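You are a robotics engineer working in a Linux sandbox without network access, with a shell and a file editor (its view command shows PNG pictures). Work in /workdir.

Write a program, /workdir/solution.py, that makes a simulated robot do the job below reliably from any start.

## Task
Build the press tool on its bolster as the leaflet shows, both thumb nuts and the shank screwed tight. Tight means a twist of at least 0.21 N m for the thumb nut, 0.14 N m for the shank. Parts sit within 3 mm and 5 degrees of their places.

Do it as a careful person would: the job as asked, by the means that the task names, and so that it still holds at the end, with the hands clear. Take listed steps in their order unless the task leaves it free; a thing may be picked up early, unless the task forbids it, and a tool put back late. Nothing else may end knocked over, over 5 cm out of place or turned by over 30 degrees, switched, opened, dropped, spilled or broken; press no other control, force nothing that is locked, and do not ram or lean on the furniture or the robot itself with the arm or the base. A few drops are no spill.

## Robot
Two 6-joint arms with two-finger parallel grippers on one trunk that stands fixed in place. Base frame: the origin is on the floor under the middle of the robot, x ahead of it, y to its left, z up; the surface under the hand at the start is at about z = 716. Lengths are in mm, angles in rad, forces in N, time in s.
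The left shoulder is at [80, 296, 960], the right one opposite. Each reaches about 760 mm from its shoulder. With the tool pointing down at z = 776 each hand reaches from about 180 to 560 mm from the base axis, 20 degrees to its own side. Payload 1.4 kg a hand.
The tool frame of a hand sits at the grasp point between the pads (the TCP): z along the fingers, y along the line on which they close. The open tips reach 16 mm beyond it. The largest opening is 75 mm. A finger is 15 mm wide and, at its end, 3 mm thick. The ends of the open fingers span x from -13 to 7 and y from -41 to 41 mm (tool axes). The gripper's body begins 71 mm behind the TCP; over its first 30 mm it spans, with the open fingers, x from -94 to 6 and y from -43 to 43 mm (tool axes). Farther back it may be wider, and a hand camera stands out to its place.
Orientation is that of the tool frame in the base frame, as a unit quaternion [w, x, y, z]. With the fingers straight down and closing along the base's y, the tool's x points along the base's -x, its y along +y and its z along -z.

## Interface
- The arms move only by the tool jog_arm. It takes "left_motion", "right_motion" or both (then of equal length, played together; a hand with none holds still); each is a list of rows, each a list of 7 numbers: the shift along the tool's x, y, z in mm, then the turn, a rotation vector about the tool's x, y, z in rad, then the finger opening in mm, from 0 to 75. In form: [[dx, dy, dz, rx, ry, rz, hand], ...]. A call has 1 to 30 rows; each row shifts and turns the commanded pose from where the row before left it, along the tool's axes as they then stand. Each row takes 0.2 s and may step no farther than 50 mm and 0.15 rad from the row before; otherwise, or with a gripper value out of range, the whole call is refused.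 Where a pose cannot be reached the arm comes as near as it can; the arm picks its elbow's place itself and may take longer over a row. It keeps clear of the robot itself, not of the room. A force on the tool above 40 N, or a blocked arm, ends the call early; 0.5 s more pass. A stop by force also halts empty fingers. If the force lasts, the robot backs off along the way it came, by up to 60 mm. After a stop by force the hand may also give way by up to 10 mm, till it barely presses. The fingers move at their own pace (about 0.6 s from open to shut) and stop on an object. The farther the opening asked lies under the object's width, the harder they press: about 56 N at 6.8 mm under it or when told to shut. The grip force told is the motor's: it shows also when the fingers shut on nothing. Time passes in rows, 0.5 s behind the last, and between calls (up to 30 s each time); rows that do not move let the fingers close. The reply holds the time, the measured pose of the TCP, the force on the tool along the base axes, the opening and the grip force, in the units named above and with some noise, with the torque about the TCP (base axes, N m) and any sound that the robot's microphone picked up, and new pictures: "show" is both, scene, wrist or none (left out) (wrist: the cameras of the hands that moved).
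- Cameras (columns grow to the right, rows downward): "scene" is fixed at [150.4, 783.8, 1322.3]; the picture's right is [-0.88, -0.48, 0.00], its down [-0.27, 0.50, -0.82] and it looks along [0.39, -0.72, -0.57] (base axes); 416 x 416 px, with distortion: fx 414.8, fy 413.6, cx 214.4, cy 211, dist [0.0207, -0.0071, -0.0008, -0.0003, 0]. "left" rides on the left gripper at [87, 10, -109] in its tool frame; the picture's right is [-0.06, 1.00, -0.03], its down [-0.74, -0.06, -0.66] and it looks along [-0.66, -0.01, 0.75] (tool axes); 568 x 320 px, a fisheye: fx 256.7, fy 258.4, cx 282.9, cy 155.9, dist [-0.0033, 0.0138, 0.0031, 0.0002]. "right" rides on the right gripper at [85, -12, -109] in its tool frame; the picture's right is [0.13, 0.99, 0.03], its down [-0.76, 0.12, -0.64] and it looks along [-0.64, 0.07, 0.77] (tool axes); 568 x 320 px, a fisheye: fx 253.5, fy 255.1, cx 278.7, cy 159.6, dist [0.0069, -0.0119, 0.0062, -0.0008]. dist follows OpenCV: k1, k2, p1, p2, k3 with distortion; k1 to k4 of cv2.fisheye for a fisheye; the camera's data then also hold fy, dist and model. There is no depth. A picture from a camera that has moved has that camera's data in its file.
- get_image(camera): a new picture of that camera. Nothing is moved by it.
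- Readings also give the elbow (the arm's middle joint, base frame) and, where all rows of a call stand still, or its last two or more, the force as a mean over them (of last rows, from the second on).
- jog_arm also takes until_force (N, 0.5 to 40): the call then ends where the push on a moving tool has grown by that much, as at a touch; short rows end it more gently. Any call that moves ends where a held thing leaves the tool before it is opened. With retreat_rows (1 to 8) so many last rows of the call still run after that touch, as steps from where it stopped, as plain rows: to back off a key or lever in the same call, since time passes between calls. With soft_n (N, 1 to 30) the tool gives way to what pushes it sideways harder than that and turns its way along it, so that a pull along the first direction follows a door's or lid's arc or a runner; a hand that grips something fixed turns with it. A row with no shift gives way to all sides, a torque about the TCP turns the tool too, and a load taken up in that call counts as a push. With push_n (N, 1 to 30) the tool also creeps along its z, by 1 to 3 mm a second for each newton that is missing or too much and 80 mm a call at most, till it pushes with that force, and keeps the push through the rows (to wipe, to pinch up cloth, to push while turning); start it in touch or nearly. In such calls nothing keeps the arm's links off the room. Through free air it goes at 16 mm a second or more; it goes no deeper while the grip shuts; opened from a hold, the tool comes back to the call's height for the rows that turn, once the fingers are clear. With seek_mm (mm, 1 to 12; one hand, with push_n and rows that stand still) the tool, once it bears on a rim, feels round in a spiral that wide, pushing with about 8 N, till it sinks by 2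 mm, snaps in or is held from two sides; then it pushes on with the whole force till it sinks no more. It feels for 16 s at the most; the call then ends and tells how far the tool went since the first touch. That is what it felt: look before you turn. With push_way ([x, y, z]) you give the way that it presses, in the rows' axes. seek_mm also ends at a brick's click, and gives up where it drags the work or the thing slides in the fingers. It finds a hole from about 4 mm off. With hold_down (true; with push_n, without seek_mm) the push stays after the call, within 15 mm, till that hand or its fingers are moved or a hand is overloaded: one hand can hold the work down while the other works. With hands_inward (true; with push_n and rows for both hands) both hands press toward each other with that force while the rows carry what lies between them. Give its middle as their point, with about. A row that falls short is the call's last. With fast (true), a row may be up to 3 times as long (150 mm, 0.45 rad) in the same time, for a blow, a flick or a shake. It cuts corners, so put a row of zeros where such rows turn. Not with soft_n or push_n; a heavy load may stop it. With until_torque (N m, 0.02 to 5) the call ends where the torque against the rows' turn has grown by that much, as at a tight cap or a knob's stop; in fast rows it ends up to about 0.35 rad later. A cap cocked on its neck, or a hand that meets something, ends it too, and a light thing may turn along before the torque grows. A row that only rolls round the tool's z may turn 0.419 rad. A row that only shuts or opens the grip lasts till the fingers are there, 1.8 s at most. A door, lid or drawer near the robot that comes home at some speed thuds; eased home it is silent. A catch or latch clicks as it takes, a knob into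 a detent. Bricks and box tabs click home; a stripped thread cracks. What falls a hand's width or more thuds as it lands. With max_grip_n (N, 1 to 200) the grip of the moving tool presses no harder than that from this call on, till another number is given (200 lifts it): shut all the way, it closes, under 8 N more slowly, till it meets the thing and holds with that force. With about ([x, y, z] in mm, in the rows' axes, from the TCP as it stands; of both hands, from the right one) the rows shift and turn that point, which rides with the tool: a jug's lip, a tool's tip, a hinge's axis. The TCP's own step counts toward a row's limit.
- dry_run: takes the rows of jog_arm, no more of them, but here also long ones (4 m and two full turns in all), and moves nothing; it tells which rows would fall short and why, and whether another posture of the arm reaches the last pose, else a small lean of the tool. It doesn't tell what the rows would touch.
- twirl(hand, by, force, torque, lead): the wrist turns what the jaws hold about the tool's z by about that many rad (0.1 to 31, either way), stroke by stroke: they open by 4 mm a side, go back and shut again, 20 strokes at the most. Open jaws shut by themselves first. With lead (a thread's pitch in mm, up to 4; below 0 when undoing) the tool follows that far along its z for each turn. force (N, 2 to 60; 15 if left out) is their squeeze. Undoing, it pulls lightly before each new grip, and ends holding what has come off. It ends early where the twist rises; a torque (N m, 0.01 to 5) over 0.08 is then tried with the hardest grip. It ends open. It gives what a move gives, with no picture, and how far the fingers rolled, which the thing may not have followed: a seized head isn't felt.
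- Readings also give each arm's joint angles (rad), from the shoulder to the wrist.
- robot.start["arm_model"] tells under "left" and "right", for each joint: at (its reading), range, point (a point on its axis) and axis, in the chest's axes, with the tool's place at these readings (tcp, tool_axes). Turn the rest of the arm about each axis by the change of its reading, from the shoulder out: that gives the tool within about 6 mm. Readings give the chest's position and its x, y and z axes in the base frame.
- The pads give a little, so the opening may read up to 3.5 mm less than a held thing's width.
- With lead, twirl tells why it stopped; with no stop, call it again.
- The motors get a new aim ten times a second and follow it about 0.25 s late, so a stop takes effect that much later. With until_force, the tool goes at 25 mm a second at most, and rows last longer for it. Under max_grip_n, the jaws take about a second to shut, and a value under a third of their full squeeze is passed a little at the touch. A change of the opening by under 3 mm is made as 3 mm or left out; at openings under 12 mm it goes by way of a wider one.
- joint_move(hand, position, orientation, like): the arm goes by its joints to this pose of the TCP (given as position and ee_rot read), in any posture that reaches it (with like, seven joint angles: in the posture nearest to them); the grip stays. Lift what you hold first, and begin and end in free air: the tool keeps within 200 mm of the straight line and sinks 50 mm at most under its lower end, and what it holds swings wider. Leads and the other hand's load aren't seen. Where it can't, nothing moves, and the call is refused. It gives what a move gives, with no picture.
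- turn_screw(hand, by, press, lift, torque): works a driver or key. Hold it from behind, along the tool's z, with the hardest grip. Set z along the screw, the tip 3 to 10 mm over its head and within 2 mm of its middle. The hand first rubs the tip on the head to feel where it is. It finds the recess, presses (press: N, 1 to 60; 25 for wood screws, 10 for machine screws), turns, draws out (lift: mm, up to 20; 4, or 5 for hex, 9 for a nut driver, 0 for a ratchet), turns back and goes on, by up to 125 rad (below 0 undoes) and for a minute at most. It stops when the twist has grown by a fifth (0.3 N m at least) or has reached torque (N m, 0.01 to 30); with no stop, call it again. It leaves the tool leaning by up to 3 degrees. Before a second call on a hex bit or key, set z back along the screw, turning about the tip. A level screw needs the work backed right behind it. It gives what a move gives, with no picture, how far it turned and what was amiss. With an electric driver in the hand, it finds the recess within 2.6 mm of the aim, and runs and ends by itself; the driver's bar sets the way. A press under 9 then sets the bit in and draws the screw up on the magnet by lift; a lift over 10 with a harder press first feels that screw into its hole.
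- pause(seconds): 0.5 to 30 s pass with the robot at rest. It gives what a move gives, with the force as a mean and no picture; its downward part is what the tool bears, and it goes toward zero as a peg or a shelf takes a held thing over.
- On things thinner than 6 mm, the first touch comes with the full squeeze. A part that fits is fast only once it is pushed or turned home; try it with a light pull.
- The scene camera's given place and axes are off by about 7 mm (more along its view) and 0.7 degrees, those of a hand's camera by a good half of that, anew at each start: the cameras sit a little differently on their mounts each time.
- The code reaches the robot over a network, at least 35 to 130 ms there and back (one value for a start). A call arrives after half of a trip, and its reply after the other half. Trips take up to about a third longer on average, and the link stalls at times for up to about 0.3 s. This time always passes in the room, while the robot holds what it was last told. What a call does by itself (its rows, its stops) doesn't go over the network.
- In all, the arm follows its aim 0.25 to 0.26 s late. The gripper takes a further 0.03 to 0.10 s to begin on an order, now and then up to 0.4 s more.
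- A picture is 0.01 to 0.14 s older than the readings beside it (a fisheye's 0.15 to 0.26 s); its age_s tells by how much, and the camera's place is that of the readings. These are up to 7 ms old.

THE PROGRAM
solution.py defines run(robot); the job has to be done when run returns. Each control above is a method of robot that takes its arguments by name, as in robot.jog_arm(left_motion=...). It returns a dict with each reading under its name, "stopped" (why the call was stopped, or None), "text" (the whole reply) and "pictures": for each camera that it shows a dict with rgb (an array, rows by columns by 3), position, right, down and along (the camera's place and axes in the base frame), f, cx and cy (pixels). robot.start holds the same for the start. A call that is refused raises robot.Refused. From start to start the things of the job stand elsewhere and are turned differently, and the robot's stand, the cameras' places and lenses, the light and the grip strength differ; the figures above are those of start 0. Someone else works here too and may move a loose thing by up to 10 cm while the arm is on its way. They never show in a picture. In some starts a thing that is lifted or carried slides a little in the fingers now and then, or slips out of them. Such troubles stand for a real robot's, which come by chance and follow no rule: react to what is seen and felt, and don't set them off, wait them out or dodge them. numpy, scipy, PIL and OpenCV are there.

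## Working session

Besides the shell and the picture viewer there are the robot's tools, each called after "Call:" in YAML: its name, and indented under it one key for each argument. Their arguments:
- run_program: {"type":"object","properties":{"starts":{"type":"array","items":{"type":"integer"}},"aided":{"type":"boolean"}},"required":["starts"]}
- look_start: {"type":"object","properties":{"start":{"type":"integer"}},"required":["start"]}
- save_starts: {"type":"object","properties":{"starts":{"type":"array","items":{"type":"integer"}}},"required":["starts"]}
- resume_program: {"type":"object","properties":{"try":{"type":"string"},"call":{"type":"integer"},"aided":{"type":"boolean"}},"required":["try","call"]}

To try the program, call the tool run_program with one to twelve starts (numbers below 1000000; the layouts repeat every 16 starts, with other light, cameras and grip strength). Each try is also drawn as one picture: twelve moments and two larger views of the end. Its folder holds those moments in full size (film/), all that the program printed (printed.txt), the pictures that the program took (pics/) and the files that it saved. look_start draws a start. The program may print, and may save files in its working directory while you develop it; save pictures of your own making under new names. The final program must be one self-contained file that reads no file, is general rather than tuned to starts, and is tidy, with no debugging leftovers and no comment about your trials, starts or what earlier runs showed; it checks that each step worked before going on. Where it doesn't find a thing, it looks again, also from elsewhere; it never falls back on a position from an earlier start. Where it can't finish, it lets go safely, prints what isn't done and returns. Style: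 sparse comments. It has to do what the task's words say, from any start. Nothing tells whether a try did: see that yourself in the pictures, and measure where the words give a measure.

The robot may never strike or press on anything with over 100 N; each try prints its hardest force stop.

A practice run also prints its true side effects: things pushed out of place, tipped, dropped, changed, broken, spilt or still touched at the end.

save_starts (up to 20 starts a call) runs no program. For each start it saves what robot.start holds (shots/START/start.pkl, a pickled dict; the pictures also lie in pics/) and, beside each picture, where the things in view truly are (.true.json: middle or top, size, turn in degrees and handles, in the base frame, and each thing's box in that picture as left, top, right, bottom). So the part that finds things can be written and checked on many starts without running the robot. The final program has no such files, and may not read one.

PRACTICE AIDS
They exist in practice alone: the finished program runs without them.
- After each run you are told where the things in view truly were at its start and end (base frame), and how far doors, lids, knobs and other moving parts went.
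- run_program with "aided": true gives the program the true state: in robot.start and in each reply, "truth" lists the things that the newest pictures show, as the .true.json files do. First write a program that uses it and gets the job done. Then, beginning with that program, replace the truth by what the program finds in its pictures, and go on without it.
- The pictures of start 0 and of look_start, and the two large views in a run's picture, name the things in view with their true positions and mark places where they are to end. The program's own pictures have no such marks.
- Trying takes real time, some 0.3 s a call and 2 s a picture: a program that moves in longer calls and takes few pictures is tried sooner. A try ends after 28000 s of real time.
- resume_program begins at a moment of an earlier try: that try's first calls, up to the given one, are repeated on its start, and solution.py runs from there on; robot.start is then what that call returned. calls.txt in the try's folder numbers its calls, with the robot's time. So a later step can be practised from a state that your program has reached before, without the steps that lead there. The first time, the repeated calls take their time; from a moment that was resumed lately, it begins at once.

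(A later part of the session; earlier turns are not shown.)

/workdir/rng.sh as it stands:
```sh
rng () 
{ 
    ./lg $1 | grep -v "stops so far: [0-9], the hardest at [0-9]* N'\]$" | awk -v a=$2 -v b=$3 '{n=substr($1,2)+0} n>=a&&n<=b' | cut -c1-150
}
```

```bash
cd /workdir; sed -n 1,118p src/h_plan.py; sed -n 149,260p src/h_plan.py; . ./rng.sh; rng 039_start259 575 745 | grep -E "SIGHT|PECK|TROUBLE|way|slide" | cut -c1-170 | head -24
```

```text
# ---------------------------------------------------------------- planning

PAD = np.array([-1.5, 0, TIP - 7])
TIPS = np.array(FINGER[0][:4])
TRUNK_MIDDLE, TRUNK_HALF, SHOULDER_POST = 100 * Z, np.array([148, 423, 28]), np.array([43, 290])
PITCHES = np.radians(np.arange(-174, 181, 6))
GRASP_AXES = np.array([[tool_axes(turn, pitch) for turn in np.arange(24) * np.pi / 12] for pitch in PITCHES])
FLIP = rot(np.pi * Y)


def trunk_room(arm, q):
    """How far an arm stays outside the berth that the robot gives its own body."""
    balls = arm.balls(q)
    post = np.column_stack([norm((balls - arm.base)[:, :2]), balls[:, 2]]) - SHOULDER_POST
    gaps = np.minimum(norm((abs(balls - TRUNK_MIDDLE) - TRUNK_HALF).clip(0)), norm(post.clip(0)))
    return (gaps - BALL_RADII)[len(LINK_BALLS):].min() - arm.berths["body"]


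def apart(arm, q, other_q):
    """How far an arm stays outside the berth that the robot gives the other."""
    gaps = norm(arm.balls(q)[:, None] - arm.partner.balls(other_q)) - BALL_RADII - BALL_RADII[:, None]
    return gaps.min() - arm.berths["other arm"]


def clearance(bench, arm, T, gap, part=None, pose=None):
    """How far the hand at T stays from the parts, the leaflet and the trunk.

    The fingers may go down to the bench and onto the given part, which is taken to be at pose.
    """
    near = [p.skin for p in bench.parts if p is not part and norm(p.centre - T[:3, 3]) < 330]
    points = carry(inv(T), np.vstack(near + [-1e3 * Z]))
    own = points[:0] if part is None else carry(inv(T) @ pose, part.shape.skin)
    room = trunk_room(arm, arm.postures(T))
    for k, solid in enumerate(arm.hand(gap) + arm.camera):
        spare = 0 if k in (0, 3) else 3
        close = points if k in (0, 1, 3, 4) else np.vstack([points, own])
        close = close[norm(close - solid.centre) < solid.radius + 30]
        outer = carry(T, solid.points)
        room = min(room, solid.distance(close).min(initial=30) - spare, outer[:, 2].min() - spare if spare else 30,
                   bench.leaflet.distance(outer).min() - 3)
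    return room


def links_room(bench, arm, q):
    """How far the forearm and the wrist stay from the parts."""
    points = np.vstack([p.skin for p in bench.parts] + [-1e3 * Z])
    return (norm(arm.balls(q)[:, None] - points).min(1) - BALL_RADII)[:len(LINK_BALLS)].min()


def travel_room(bench, arm, q):
    """How far the hand and what it holds stay from everything around."""
    T = arm.true_pose(q)
    rooms = [carry(T, TIP * Z)[2], clearance(bench, arm, T, max(arm.gap, arm.opening), arm.held, T @ arm.grasp)]
    if arm.held:
        held = arm.held.at(nudged(T @ arm.grasp, -arm.held.shape.sag * Z))
        rooms += [held.skin[:, 2].min(), bench.leaflet.distance(held.skin).min()]
        rooms += [held.gap_to(p) for p in bench.parts if p is not arm.held]
    return min(rooms)


def raised(arm, q, height):
    """Joint angles with the tool lifted to a height, and drawn in if it has to be."""
    T = arm.true_pose(q)
    inward = unit((arm.base - T[:3, 3]) * [1, 1, 0])
    for back in range(0, 150, 5):
        up = q + arm.postures(nudged(T, max(0, height - T[2, 3]) * Z + back * inward)) - arm.postures(T)
        if up[2] > min(q[2], 0.6) - 0.01:
            break
    return up.clip(arm.limits[0] + 0.04, arm.limits[1] - 0.04)


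def route(bench, arm, goal):
    """The lowest free way to the goal's joint angles: up, across, slowing, and down."""
    low, high = sorted([arm.pose[2, 3], arm.true_pose(goal)[2, 3]])
    allowance = 16 - min(0, apart(arm, arm.q, arm.partner.q))
    best = 3, None
    for level in np.arange(low, high + 190, 20):
        up, down = ([raised(arm, q, z) for z in np.arange(level, arm.true_pose(q)[2, 3] + 1, -25)] + [q] for q in (arm.q, goal))
        length = abs((down[0] - up[0]) * [500, 330, 330, 200, 200, 130]).max() + 1
        across = np.linspace(up[0], down[0], int(length / 16) + 2)
        room = allowance + min(apart(arm, q, arm.partner.q) for q in [*up, *across[::2], *down])
        for q in across[::-1]:
            room = min(room, travel_room(bench, arm, q)) if room > best[0] else room
        if room > best[0]:
            slowing = [down[0] + (up[0] - down[0]) * left / length for left in (26, 8) if length > 2 * left]
            best = room + 0.5, up[-2::-1] + up[:-1][:1] + slowing + down
            note("  route", level - low, level - high, room)
        if room > 20:
            break
    if best[1] is None:
        raise Trouble("there is no free way")
    return best[1]


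def lookout(bench, arm, part, work):
    """A tool pose from which an arm sees, from the side, the part that the other holds; work lists that one's postures."""
    worker, hand, foot = arm.partner, arm.partner.pose, part.T[:3, 3] - part.shape.sag * Z
    solids = [s.at(hand) for s in worker.hand(worker.gap) + worker.camera]
    solids += [s for p in bench.parts if p is not part and norm(p.centre - foot) < 300 for s in p.solids]
    marks = np.vstack([part.skin[part.shape.skin[:, 2] < 15] - down * Z for down in (0, 12 + part.shape.sag)])
    costs, poses = [], []
    for turn, slope in itertools.product(np.linspace(-1.2, 1.2, 17), (0.35, 0.5, 0.7)):
        bearing = heading(foot - arm.base) + turn
        way = rot(bearing * Z) @ rot(slope * Y) @ X
        hidden = np.any([solid.hides(foot - 220 * way, marks) for solid in solids], 0).mean()
        for distance, aside, tilt in itertools.product((175, 200, 230, 270, 330), (-0.7, -0.5, 0.5, 0.7), (0.8, 1.05)):
            R = tool_axes(bearing + aside, tilt - slope)
            poses.append(frame(foot - distance * way - R @ arm.mount[:3, 3], R))
            costs.append(distance / 100 + 4 * hidden - 2.5 * min(abs(way @ hand[:3, 1]), 0.75) + abs(aside) + 0.3 * abs(turn))
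    postures = arm.postures(np.array(poses))
    for berth, k in itertools.product((8, 0), np.argsort(costs)):
        if (arm.leeway(postures[k]) > 0.12 and min(apart(arm, postures[k], q) for q in work) > berth
                and poses[k][2, 3] > 45 and clearance(bench, arm, poses[k], 0) > 20
                and min(apart(arm, q, worker.q) for q in np.linspace(arm.q, postures[k], 12)[1:]) > 0):
            note("  lookout", berth, costs[k], min(costs), poses[k][:3, 3], (poses[k] @ arm.mount)[:3, 3] - foot)
            return poses[k]


def square_grasps(shape, T):
    """Tool poses for a part at T, by the hand's pitch against the part and its turn about the part's axis."""
    bottom, top = shape.rounds[0, 3:] if shape.round else shape.blocks[0, 2:]
    axes = GRASP_AXES if shape.round and abs(T[2, 2]) > 0.8 else GRASP_AXES[:, ::12]
    end = np.where(np.cos(PITCHES) > -0.01, 1, -1)[:, None]
    overhang = (end[..., None] * axes[..., 2, :] @ (PAD - TIPS).T).max(-1)
    flanged = shape.rounds[:, 2].max(initial=0) > shape.width
    depth = np.minimum(min(0.42 * (top - bottom), 30), top - bottom - (4 if flanged else 1.5) - overhang)
    return pinches(T[:3, :3] @ axes, carry(T, (np.where(end > 0, top, bottom) - end * depth)[..., None] * Z))


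def rough_grasps(shape, T):
    """Tool poses that take a plate or a lying part aslant or by its ends: only good for moving it on the bench."""
    yaws = heading(T[:3, 2 * shape.round]) + np.array((-0.55, -0.3, 0.3, 0.55) + (1.2, 1.57, 1.94) * shape.round)
    axes = np.array([[tool_axes(yaw + turn, tilt) for turn in (0, np.pi)] for yaw in yaws for tilt in np.linspace(-0.9, 0.9, 13)])
    middle = carry(T, (shape.height if shape.round else shape.blocks[0, 3]) / 2 * Z)
    return pinches(axes.reshape(-1, 2 - shape.round, 3, 3), middle)


def span(shape, tool):
    """How wide a part is between the fingers of a tool that has this pose against it."""
    points = carry(inv(tool), shape.skin)
    between = FINGERS[1][0].distance(points * [1, 0, 1]) < 1
    return 2 * abs(points[between, 1]).max(initial=shape.width / 2)


Stop = namedtuple("Stop", "arm part seat square tool opening lift")


class Station:
    """What it costs each arm to hold a part at a seat, for each of the square or the rough grasps."""

    def __init__(self, bench, arms, part, seat, square=True):
        self.bench, self.arms, self.part, self.seat, self.square = bench, arms, part, seat, square
        self.poses = (square_grasps if square else rough_grasps)(part.shape, seat.T)
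        tilt = np.arccos(-self.poses[..., 2, 2].clip(-1, 1))
        costs = []
        for arm in arms:
            q = arm.postures(self.poses)
            lifted = arm.postures(frame(max(28, 14 + part.shape.sag + max(seat.mouths, default=0)) * Z) @ self.poses)
            leeway = np.minimum(arm.leeway(q), arm.leeway(lifted))
            eyes = (self.poses @ arm.mount)[..., :3, 3]
            mouth = carry(seat.T, (max(seat.mouths, default=0) + 2) * Z)
            blind = np.any([solid.hides(mouth, eyes) for p in seat.body for solid in p.solids], 0)
            cost = (0.5 * tilt + (1 + 2 * bool(seat.mouths)) * tilt ** 2 + 1.5 * blind
                    + 3 * (0.3 - leeway).clip(0) + 1.5 * (1.25 - q[..., 2]).clip(0)
                    + 0.05 * abs(q[..., 5]) + 0.5 * (-self.poses[..., 2, 0]).clip(None, 0) ** 2)
            low = (self.poses[..., 2, :3] @ np.vstack([s.points for s in arm.housing + arm.camera]).T).min(-1)
            costs.append(np.where((leeway > 0.06) & (low + self.poses[..., 2, 3] > 4), cost + seat.cost, np.inf))
        self.by_turn = np.array(costs)
        self.costs = self.by_turn.min(-1)
        self.checked = {}

    def check(self, k, grasp):
        """Settles the cost for one arm and grasp, with the room that the hand has."""
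        arm, part, best, choice = self.arms[k], self.part, np.inf, None
        for turn in np.argsort(self.by_turn[k, grasp]):
            tool = inv(self.seat.T) @ self.poses[grasp, turn]
            width = span(part.shape, tool)
            for opening, lift in itertools.product(np.minimum([width + 16, width + 9], 75), {0, self.seat.slack}):
                cost = self.by_turn[k, grasp, turn] + 0.043 * (width + 16 - opening) + 0.6 * (lift > 0)
                if cost < best and opening > width + 6:
                    T = nudged(self.seat.T, lift * Z)
                    room = min(clearance(self.bench, arm, T @ tool, gap, part, T) for gap in (opening, width))
                    cost += 0.12 * max(0, 8 - room) + 0.6 * max(0, 3 - room) if room > 1 else np.inf
                    if cost < best:
                        best, choice = cost, Stop(arm, part, self.seat, self.square, tool, opening, lift)
        self.costs[k, grasp], self.checked[k, grasp] = best, choice

    def as_held(self):
        """If a hand has the part already, leaves only the grasp that it has."""
        for k, arm in enumerate(self.arms):
            if arm.held is self.part:
                use = k, abs(wrap(PITCHES - np.arctan2(-arm.grasp[0, 2], -arm.grasp[2, 2]))).argmin()
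                self.costs[:] = np.inf
                self.costs[use], self.checked[use] = 0.0, None
        return self


def cheapest_way(stations, sources, limit=40.0):
    """The first two stops on the best way from one of the first stations to the last, if there is one."""
    while True:
        costs = np.array([station.costs.ravel() for station in stations])
        legs = costs[:, None] + costs + 2.0
        total, before, _ = dijkstra(legs.min(-1), indices=range(sources), min_only=True, return_predecessors=True)
        if total[-1] > limit:
            return []
        way, grasps = [len(stations) - 1], stations[0].costs.shape[1]
        while way[0] >= sources:
            way.insert(0, before[way[0]])
        uses = [(stations[n], divmod(legs[a, b].argmin(), grasps)) for a, b in zip(way, way[1:]) for n in (a, b)]
        if all(use in station.checked for station, use in uses):
            note("  way", total[-1], [(s.seat.T[:3, 3].round(), u[0], round(np.degrees(PITCHES[u[1]])) if s.square else "r%d" % u[1], round(s.costs[u], 2)) for s, u in uses])
            return [station.checked[use] for station, use in uses[:2]]
        for station, use in uses:
            if use not in station.checked:
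                station.check(*use)


def relays(bench, part):
    """Seats where a part can wait for another grip: free patches of bench, a hole in the rack, or its top."""
    taken = (bench.margin < 45) | (bench.leaflet.distance(CELLS) < 40) | (CELLS[..., 0] < 190)
    for solid in (solid for other in bench.parts if other is not part for solid in other.solids):
        hull = cv2.convexHull(((solid.points - CELLS[0, 0]) / CELL)[:, [1, 0]].round().astype(np.int32))
        taken = cv2.fillConvexPoly(taken.astype(np.uint8), hull, 1) > 0
    free = (ndimage.distance_transform_edt(~taken) * CELL).clip(0, 45)
    shape, seats = part.shape, []
    for rest in shape.rests[:1 + (shape.round and part.T[2, 2] < 0.8)]:
        on_end = shape.round and rest[2, 2] > 0.8
        wobbly = on_end and shape.height > 3 * shape.rounds[:, 2].min()
        for yaw in np.arange(0, 0.1 if on_end else np.pi * (1 + shape.round), np.pi / 6):
            T = frame(R=rot(yaw * Z)) @ rest
[576 835] way 2.73 [(array([440., -380., 0]), np.int64(1), 12, np.float64(0.17)), (array([462., -15., 69]), np.int64(1), 12, np.float64(0.56))]
[589 856] way 2.56 [(array([440., -380., 0]), np.int64(1), 12, np.float64(0.0)), (array([462., -15., 69]), np.int64(1), 12, np.float64(0.56))]
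[598 869] slide 0.00 7 136.71
[598 869] SIGHT [0.7 4.2 58.9] [24.8 -11.8 4.9]
[606 880] SIGHT [-1.1 -0.6 34.2] [-0.2 -7 -1.2]
[613 891] SIGHT [-1.5 -1.3 24.7] [-9.4 4.2 -1.2]
[613 891] PECK punch plate 0 [0 0] [-2 -0.6 -5.3] [-1.5 -1.3] -5.55
[618 898] SIGHT [0.6 1.9 21.5] [61.2 -6.9 -0.7]
[631 914] SIGHT [-1 -0.4 12.9] [23.9 -16.1 2.2]
[635 920] SIGHT [-0.9 0.9 7.5] [93.1 11.1 -0.9]
[635 920] PECK punch plate 1 [0 0] [-0.4 0 -2.3] [-0.9 0.9] -1.86
[642 930] SIGHT [3.3 0.9 25.4] [10.1 -18.4 -2.5]
[658 951] SIGHT [-0.1 -0.3 15.5] [-20.1 11.5 4.2]
[658 951] PECK punch plate 2 [0.2 0] [-0.3 0.2 0.1] [-0.1 -0.3] 1.31
[662 957] SIGHT [1.7 2.8 21.7] [6.7 -7.7 3.3]
[667 966] SIGHT [0 -0.1 14.6] [-4.9 2.1 -1.1]
[670 970] SIGHT [-0.1 0.4 9.6] [90.1 0.2 -0.9]
[670 970] PECK punch plate 3 [0.2 0] [-0.3 0 -0.5] [-0.1 0.4] 0.04
[677 980] SIGHT [-1.6 -0.1 21.9] [69.3 -6 5]
[703 1022] SIGHT [0.1 4.5 20.4] [13.4 -23.8 7.3]
[721 1047] SIGHT [8.4 1.9 18.1] [0.6 -46.8 -5.7]
[742 1075] SIGHT [2 1.2 17.6] [0.1 -23.8 0.4]
[742 1075] PECK punch plate 6 [0.4 0] [2.3 2.4 1.7] [2 1.2] 2.16
```

```bash
cd /workdir && wc -l src/*.py && ls runs | tail -15
```

```text
   126 src/a_geom.py
   189 src/b_view.py
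   188 src/c_model.py
   178 src/d_calib.py
   222 src/e_parts.py
   261 src/f_bench.py
   199 src/g_arm.py
   341 src/h_plan.py
   377 src/i_hand.py
   118 src/j_screw.py
   253 src/k_job.py
   105 src/z_dev.py
  2557 total
038_start246
038_start248
038_start250
038_start252
038_start255
039_start256
039_start257
039_start259
039_start261
039_start263
039_start265
039_start266
039_start267
039_start269
039_start270
```

```bash
cd /workdir && cat src/i_hand.py
```

```text
# ---------------------------------------------------------------- handling a part

SLIPS = corners(np.arange(-8, 8.1), [0], np.arange(-7, 7.1))
AIMS = corners(*[np.arange(-4, 4.1, 0.2)] * 2, [0]).reshape(41, 41, 3)
PLAY = corners(*[np.arange(-2.5, 2.6, 0.5)] * 2, [0])
STRAYS = corners(np.arange(-8, 8.1), np.arange(-8, 8.1), np.arange(-4, 4.1))
WIGGLE = np.array([12, 20, 16, 22, 22, 18]) * 1e-3
HEFT = 37e-6  # N / mm^3


class Lost(Trouble):
    """A part is not where it was thought to be."""

    def __init__(self, part):
        super().__init__(f"the {part.name} is not where it was")
        self.part = part


class Hold:
    """A part in an arm's fingers. It may slide and pitch between the pads, so both cameras watch it."""

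    def __init__(self, bench, arm):
        self.bench, self.arm, self.part = bench, arm, arm.held
        self.spin, self.slid = np.eye(4), 0

    def track(self, shots, hint=0.0):
        """Finds the part between the pads; hint is how much lower than thought a touch suggests it to be."""
        part, others = self.part, [p for p in self.bench.parts if p is not self.part]
        tool, G = shots[0].tool, self.arm.grasp
        part.put(tool @ frame(G[:3, 3] * [1, 0, 1], tool_axes(0, np.arctan2(-G[0, 2], -G[2, 2])).T))
        down = -tool[2, :3] * [1, 0, 1]
        slips = SLIPS + (hint / 2 * down).round()
        surprises = slips - 0.75 * np.outer((slips @ down).clip(*sorted((0, hint))), down)
        pad, shifts = tool @ frame(PAD), slips @ tool[:3, :3].T
        lever = norm(carry(inv(pad), part.skin)[:, ::2]).max()
        pitches = np.arange(-int(0.4 * lever), int(0.4 * lever) + 1) / lever
        turns = [nudged(np.eye(4), turn=pitch * tool[:3, 1], about=pad[:3, 3]) for pitch in pitches]
        depth = 1.0 if shots[1:] else 0.01
        odds = -np.log1p(norm(surprises / [1, 1, depth ** 3]) ** 2) - 1.5 * np.log1p((pitches[:, None] / 0.02) ** 2)
        for shot, lines in zip(shots, (part.rims, part.outline)):
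            points, tangents = lines(shot, others)
            plain = shot.without_edges([p.outline(shot, self.bench.parts) for p in others if p.gap_to(part) < 40])
            odds += [plain.agreement(carry(T, points), tangents @ T[:3, :3].T, shifts) for T in turns]
            odds -= len(points) * (0.015 * norm(surprises) + 0.008 * lever * abs(pitches)[:, None])
        i, j = np.unravel_index(odds.argmax(), odds.shape)
        part.put(frame(shifts[j]) @ turns[i] @ part.T)
        spread = [0.2 + 0.5 * depth, 0.3, 0.7 * depth, 0.004, (0.1 + 0.6 * depth) / lever, 0.008 * (not part.shape.round)]
        DEV.fit = fit_pose([part], shots, others, spread, pad, (2, 1.5, 1.2))
        self.arm.grasp = inv(tool) @ part.T
        note("  track", slips[j, ::2], round(pitches[i] * 1e3), DEV.fit[0][:6] * [1, 1, 1, 1e3, 1e3, 1e3], DEV.fit[1])

    def slide(self, shots, hint, most):
        """Looks whether the part has slid a long way down, as it can while it is carried, or only seemed to."""
        part, tool = self.part, shots[0].tool
        part.put(tool @ self.arm.grasp)
        others = [p for p in self.bench.parts if p is not part]
        near = [p for p in others if p.gap_to(part) < 60]
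        plains = [shot.without_edges([p.outline(shot, others) for p in near]) for shot in shots]
        drops, down = np.arange(-2 - self.slid, most), tool[:3, :3] @ (-tool[2, :3] * [1, 0, 1])
        shifts = corners(range(-3, 4), (-1, 0, 1), [0]) @ np.array([cross(down, tool[:3, 1]), tool[:3, 1], down])
        likely = (abs(drops) < 4) | (abs(drops - hint) < 2) | (drops + self.slid < 4)
        merits = np.outer(7.0 * likely, np.ones(len(shifts)))
        for (k, drop), view in itertools.product(enumerate(drops), plains):
            lowered = part.at(nudged(part.T, drop * down))
            points, tangents = lowered.outline(view, others)
            lengths = norm(cross(tangents, unit(points - view.eye)))
            merits[k] += view.agreement(points, tangents, shifts, lengths) - 0.2 * lengths.sum()
            merits[k] += 40 * lowered.tint(view, others)
        drop = drops[merits.max(1).argmax()]
        note("  slide", hint, drop, merits[abs(drops) >= 4].max() - merits[abs(drops) < 4].max())
        if abs(drop) >= 4:
            self.arm.grasp, self.slid = inv(tool) @ nudged(part.T, drop * down), max(0, self.slid + drop)

    def steady(self, own, other, body):
        """Corrects the hand's pose by where the other camera sees the part, as a plate blocks the view of its own."""
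        def moved(points, way, x):
            return carry(np.linalg.matrix_power(nudged(np.eye(4), stray + x[:3], x[3:], part.centre), way), points)

        def outlines(x):
            return [(view, moved(points, way, x), tangents, partial(moved, points, way))
                    for view, (points, tangents), way in ((own, around, -1), (other, held, 1))]

        part, parts = self.part, self.bench.parts
        around, held = joint_outline(body, own, parts), part.outline(other, parts)
        merits = own.without_edges([part.outline(own, parts)]).agreement(*around, -STRAYS)
        merits += other.without_edges([joint_outline(body, other, parts)]).agreement(*held, STRAYS)
        stray = STRAYS[np.argmax(merits - (1 + 0.012 * len(held[0])) * norm(STRAYS))]
        stray = stray * (norm(stray) > 1.5)
        x, share = fit_outlines(outlines, 1.5 * WOBBLE, (2, 1.5, 1.2))
        note("  steady", stray, x * [1, 1, 1, 1e3, 1e3, 1e3], share, len(around[0]), len(held[0]))
        if share > 0.55 and (stray.any() or len(around[0]) < 100):
            own.move(nudged(np.eye(4), stray + x[:3], x[3:], part.centre))
            self.track([own, other])

    def check(self):
        if self.arm.slipped:
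            raise Trouble(f"the {self.part.name} slipped from the fingers")

    def foot(self, seat):
        """Where the part is against its seat."""
        return (self.arm.pose @ self.arm.grasp)[:3, 3] - seat.T[:3, 3]

    def height(self, seat):
        """How far the part's highest end is above its seat."""
        ends = np.outer([-1, 1], np.max(self.part.shape.bores[:, 0], initial=0) * X)
        return carry(inv(seat.T) @ self.arm.pose @ self.arm.grasp, ends)[:, 2].max()

    def engaged(self, seat):
        foot = self.foot(seat)
        return norm(foot[:2]) < 3.5 and foot[2] < max(seat.mouths, default=0) - 1.5

    def tool(self, seat, shift):
        return nudged(seat.T @ self.spin, shift) @ inv(self.arm.grasp)

    def sight(self, seat, hint=0.0):
        self.check()
        shots = watch(self.bench, self.arm, seat.body)
        clear = self.foot(seat)[2] > max(seat.mouths) + 9
        if clear or self.slid >= 4:
            self.slide(shots, hint, 36 if clear else 4)
        self.track(shots, 0.0 if clear else hint)
        if shots[1:] and not self.part.shape.round:
            self.steady(*shots, seat.body)
        note("  SIGHT", self.foot(seat), offset(seat.T @ self.spin, self.arm.pose @ self.arm.grasp)[3:] * 1e3)
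        dump("sight", (shots, self.bench.parts, self.part, seat))

    def put(self, stop):
        arm, seat = self.arm, stop.seat
        engaged, top = self.engaged(seat), max(seat.mouths, default=0)
        wanted = inv(seat.T) @ arm.pose if engaged else stop.tool
        across = (wanted @ arm.grasp)[:3, 1]
        self.spin = frame(R=rot((heading(across) - np.pi / 2 if self.part.shape.round else np.pi * (across[1] < 0)) * Z))
        if not engaged:
            withdraw(arm, 30)
            travel(self.bench, arm, self.tool(seat, (top + 14 + self.part.shape.sag) * Z))
            look(self.bench, arm)
        self.check()
        if seat.mouths:
            post = lookout(self.bench, arm.partner, self.part, [arm.q, arm.postures(self.tool(seat, 0 * Z))])
            if post is not None:
                arm.partner.opening = 0
                travel(self.bench, arm.partner, post)
                look(self.bench, arm.partner)
            self.insert(seat, stop.lift)
            seat.homings += stop.lift == 0
            self.part.put(nudged(seat.T, max(0, self.foot(seat)[2]) * (stop.lift == 0) * Z))
        else:
            arm.reach(self.tool(seat, 4 * Z), (3, 3, 2.5))
            self.lower(seat, 0, seat.force)
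            self.part.put(nudged(seat.T, self.foot(seat) * [1, 1, 0]))
        self.check()
        release(arm, min(stop.opening, arm.gap + 12))

    def insert(self, seat, goal):
        """Brings the part down to a height over its seat, backing off and starting afresh where it jams."""
        self.sight(seat)
        for force, back in [(6, 0), (12, 0), (18, 3), (18, 3), (18, max(seat.mouths) + 8)] * 2:
            self.enter(seat)
            height = self.lower(seat, goal, min(force, seat.force))
            if height > goal + 1.2:
                self.sight(seat, min((height - level for level in (0, *seat.mouths)), key=abs).clip(-7, 7))
            if self.height(seat) < goal + max(1.2 if force < seat.force else 2.4, seat.slack / 3):
                return
            if back:
                withdraw(self.arm, back if back < 8 else back - height)
        raise Trouble(f"the {self.part.name} jams")

    def enter(self, seat):
        """Pecks at the likeliest spot that is left until the part has dropped into each opening."""
        arm, odds = self.arm, {mouth: (1 + norm(AIMS / 0.8) ** 2) ** -2 for mouth in seat.mouths}
        for _ in range(9 + 4 * len(seat.mouths)):
            mouth = next((mouth for mouth in seat.mouths if self.height(seat) > mouth - 2), None)
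            if mouth is None:
                return
            aim = AIMS.reshape(-1, 3)[blur(odds[mouth], 2.5).argmax()] + mouth * Z
            if arm.reach(self.tool(seat, aim), (2, 2, 2), above=6, tries=4):
                above = self.foot(seat)[2] - seat.mouths[0]
                withdraw(arm, 0 if above < -2 and self.engaged(seat) else 15 - min(above, 0))
                self.sight(seat, max(above, 0))
                continue
            self.sight(seat)
            if arm.reach(self.tool(seat, aim), (0.5, 0.5, 3.5), above=5.5, tries=5, turn=0.03 if self.part.shape.round else 0.004):
                continue
            arm.dip(max(0, self.foot(seat)[2] - mouth), 2.5)
            foot = self.foot(seat) - mouth * Z
            self.sight(seat, max(foot[2], 0))
            if -2 < self.height(seat) - mouth < -0.5:
                self.lower(seat, mouth - 4, 4)
                self.sight(seat)
            note("PECK", self.part.name, _, aim[:2], foot, self.foot(seat)[:2], self.height(seat) - mouth)
            if self.height(seat) > mouth - 2:
                odds[mouth] *= 1 - 0.6 * np.exp(-(norm(AIMS - foot * [1, 1, 0]) / 0.9) ** 2)
        raise Trouble(f"the {self.part.name} does not go in")

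    def lower(self, seat, goal, most):
        """Guides the part down to a height over its seat, pressing and wiggling where it sticks."""
        arm, force = self.arm, 0.0
        height = self.foot(seat)[2]
        while height > goal:
            path = arm.line(self.tool(seat, height * Z), self.tool(seat, max(goal - 2, height - (8 if force else 20)) * Z), 2.5)
            way = np.tanh((path[-1] - arm.solve(self.tool(seat, height * Z))) / 0.003)
            path += path[-1:] * (1 if not force else 14 if seat.stir else 5)
            beats = np.arange(len(path))[::-1, None] * (force > 0)
            stir = np.sin(2.6 * (beats // 2) + [0, np.pi / 2, 0]) * [1, 1, 0] * (beats > 1) * (force / 2 + 2)
            push = (stir - force / 2 * Z if seat.stir else -force * Z) @ arm.rates()[:3] / STIFFNESS
            push = push / max(1, abs(push).max() / 0.3) + WIGGLE * np.sin(beats * [1.6, 1.9, 1.4, 1.5, 1.3, 1.7])
            arm.send([q + arm.lead(q, way) + extra for q, extra in zip(path, push)])
            before, height = height, self.foot(seat)[2]
            note("  lower", force, self.foot(seat), offset(seat.T @ self.spin, arm.pose @ arm.grasp)[3:] * 1e3, felt(arm)[0])
            if before - height < (1.5 if force else 4):
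                if force >= most or force and height < goal + 1.2:
                    break
                force = min(force + 6, most)
        return height


def look(bench, arm, slack=1.0):
    """A registered picture; it is taken again if the arm seems to have crept."""
    for _ in range(2):
        shot, expected = arm.shoot(), arm.bias.copy()
        if arm.held:
            arm.held.put(shot.tool @ arm.grasp)
        if norm((bench.register(shot, slack).wobble - expected) / WOBBLE) < 8:
            break
        note("!! again", shot.wobble / WOBBLE)
        arm.send([], 3)
    if arm.held:
        arm.held.put(shot.tool @ arm.grasp)
    return shot


def watch(bench, arm, body):
    """Pictures of a body of parts, lined up with its first, from an arm and from the other unless that is parked."""
    shots = [look(bench, viewer, 1.5) for viewer in [arm] + [arm.partner] * (not arm.partner.parked)]
    base, whole = body[0], bench.group(body[0])
    shares = [bench.align(shot, whole, 1.5 * WOBBLE) for shot in shots]
    if max(shares) < 0.45 and bench.settle(whole, shots, 16) < 0.4:
        raise Lost(whole[0])
    if base is not whole[0]:
        riders = [p for p in whole if p.centre[2] > base.T[2, 3] - 1 and p is not base]
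        shift = best_shift([base, *riders], shots, bench.parts, 6, 1)[1]
        move_all([base, *riders], frame(shift * (norm(shift) > 1.5)))
        before = base.T
        DEV.fit = fit_pose([base], shots, bench.parts, [0.7, 0.7, 0.3, 0.002, 0.002, 0.008])
        move_all(riders, base.T @ inv(before))
        note("  base", shift[:2], DEV.fit[0][:6] * [1, 1, 1, 1e3, 1e3, 1e3], DEV.fit[1])
    return [shot for shot, share in zip(shots, shares) if max(bench.align(shot, [base], WOBBLE), share) > 0.45 or shot.arm is arm]


def height_left(bench, arm, part, seat, least):
    """Looks how far a part that was let go still stands above its seat; least is how clearly it has to show."""
    expected = (part.T - seat.T)[2, 3]
    shots = watch(bench, arm, seat.body)
    plains = [shot.without_edges([p.outline(shot, bench.parts) for p in seat.body if p is not part]) for shot in shots]
    heights, play = np.arange(-2, max(seat.mouths) + 1.5, 0.5), PLAY if shots[1:] else np.zeros((1, 3))
    merits = -2.5 * np.log1p(((heights[:, None] - expected) / 1.5) ** 2) - 0.8 * norm(play) ** 2
    for (k, height), view in itertools.product(enumerate(heights), plains):
        part.put(nudged(seat.T, height * Z))
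        merits[k] += view.agreement(*part.rims(view, bench.parts), play) + part.ending(view, bench.parts, play)
        merits[k] += 15 * part.tint(view, bench.parts)
    i, j = np.unravel_index(merits.argmax(), merits.shape)
    leans = len(shots) > 1 and not len(part.shape.bores)
    part.put(nudged(seat.T, heights[i] * Z + play[j] * (not leans), leans * cross(Z, play[j]) / part.shape.height))
    DEV.fit = fit_pose([part], shots, bench.parts, [0.5] * 3 + [0.004 + 0.012 * leans] * 2 + [0.006], reaches=(2, 1.5, 1.2))
    note("SEEN", part.name, expected, heights[i], play[j, :2], merits.max(), merits[abs(heights - heights[i]) > 2.5].max(), best_shift([part], plains, bench.parts, 0.5, 0.5)[0], offset(seat.T, part.T)[:3], DEV.fit[1])
    dump("seen", (shots, bench.parts, part, seat))
    if best_shift([part], plains, bench.parts, 0.5, 0.5)[0] < least:
        raise Lost(part)
    return (part.T - seat.T)[2, 3]


def travel(bench, arm, T):
    """Takes the tool to T. Where room is short there, it lines up above before it comes down."""
    arm.bias[:] = 0
    goal = arm.solve(T)
    lifted = (raised(arm, goal, T[2, 3] + z) for z in range(0, 100, 8))
    above = next((q for q in lifted if travel_room(bench, arm, q) > 11), goal)
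    start = arm.true_pose(above)
    arm.follow(route(bench, arm, above))
    arm.sync()
    if start[2, 3] > T[2, 3] + 4:
        note("  lined up", start[2, 3] - T[2, 3])
        look(bench, arm)
        arm.reach(start, (2, 2, 5), tries=3, turn=0.03)
        arm.follow(arm.line(start, T, 6))


def park(bench, arm):
    if not arm.parked:
        travel(bench, arm, arm.parking)


def make_room(bench, arm):
    """Parks the other arm; this one goes first if it is in the way."""
    try:
        park(bench, arm.partner)
    except Trouble:
        arm.partner.sync()
        park(bench, arm)
        park(bench, arm.partner)


def withdraw(arm, height):
    arm.follow([raised(arm, arm.q, arm.pose[2, 3] + z) for z in np.linspace(0, height, int(height / 7) + 2)[1:]], 1)


def release(arm, opening):
    covered = arm.held.skin[:, 2].max() - carry(arm.pose, TIP * Z)[2] if arm.held else 30
    arm.load = 0.0
    arm.ease()
    arm.grip(opening)
    arm.held, arm.grasp = None, np.eye(4)
    withdraw(arm, 14 + max(0, covered))


def confirm(bench, part, shot):
    """Updates a part's place from a close picture, or raises Lost."""
    note("  was", setattr(DEV, "before", part.T) or part.centre)
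    radius, least, weight = (4, 0.08, 1) if part.shape.round else (12, 0.35, 2.2)
    if len(shot.knots) < 5:
        bench.align(shot, bench.group(part), [2, 2, 1.5, 0, 0, 0])
    share = bench.settle(bench.group(part), [shot], radius)
    evidence = bench.evidence(part, [shot])
    note("  confirm", offset(DEV.before, part.T)[[0, 1, 5]] * [1, 1, 1e3], share, evidence)
    dump("confirm", (shot, bench.parts, part))
    if evidence is not None and min(weight * evidence, share - 0.2) < least * 0.5 ** bench.doubts(part):
        raise Lost(part)


def drag(bench, arm, part, tool, shift):
    """Draws a part along under the fingertips; it has to be looked for afterwards."""
    make_room(bench, arm)
    arm.opening = 0
    travel(bench, arm, nudged(part.T @ tool, 20 * Z))
    confirm(bench, part, look(bench, arm))
    T = part.T @ tool
    arm.reach(nudged(T, 4 * Z), (2, 2, 3), turn=0.05)
    note("DRAG", offset(T, arm.pose)[:3], felt(arm)[0], true_of(arm, part))
    arm.load = -2.0
    arm.follow(arm.line(nudged(T, 4 * Z), T, 2), 2)
    note("DRAG", offset(T, arm.pose)[:3], felt(arm)[0], true_of(arm, part))
    arm.follow(arm.line(T, nudged(T, shift), 4), 1)
    note("DRAG", offset(T, arm.pose)[:3], felt(arm)[0], true_of(arm, part), shift)
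    arm.load = 0.0
    withdraw(arm, 30)
    part.put(nudged(part.T, shift))
    bench.forget(part)


def pick(bench, stop):
    arm, part = stop.arm, stop.part
    part.put(stop.seat.T)
    hover = (14 + max(0, part.solids[0].points[:, 2].max() - carry(part.T @ stop.tool, TIP * Z)[2])) * Z
    make_room(bench, arm)
    arm.opening = stop.opening
    travel(bench, arm, nudged(part.T @ stop.tool, hover))
    confirm(bench, part, look(bench, arm))
    T = part.T @ stop.tool
    arm.reach(nudged(T, hover - 4 * Z), (2.5, 2.5, 5), tries=3, turn=0.03)
    arm.follow(arm.line(nudged(T, hover - 4 * Z), nudged(T, 5 * Z), 6))
    if arm.reach(T, (1.4, 1.4, 1.0), turn=0.03) > 5:
        withdraw(arm, hover[2])
        raise Trouble(f"the fingers do not get down to the {part.name}")
    arm.grip(0)
    note("GRIP", part.name, arm.gap - part.shape.width, offset(T, arm.pose)[:3])
    if not part.shape.width - 2.5 < arm.gap < (span(part.shape, stop.tool) + 1.2 if stop.square else 75):
        release(arm, max(arm.gap + 8, stop.opening))
        raise Lost(part)
    shot = look(bench, arm)
    if not stop.square:
        bench.settle([part], [shot], 8, np.linspace(-0.6, 0.6, 25))
    arm.held, arm.grasp, arm.load = part, inv(shot.tool) @ part.T, HEFT * part.shape.volume
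    if stop.square:
        Hold(bench, arm).track([shot])
    dump("grip", (shot, bench.parts, part))
```

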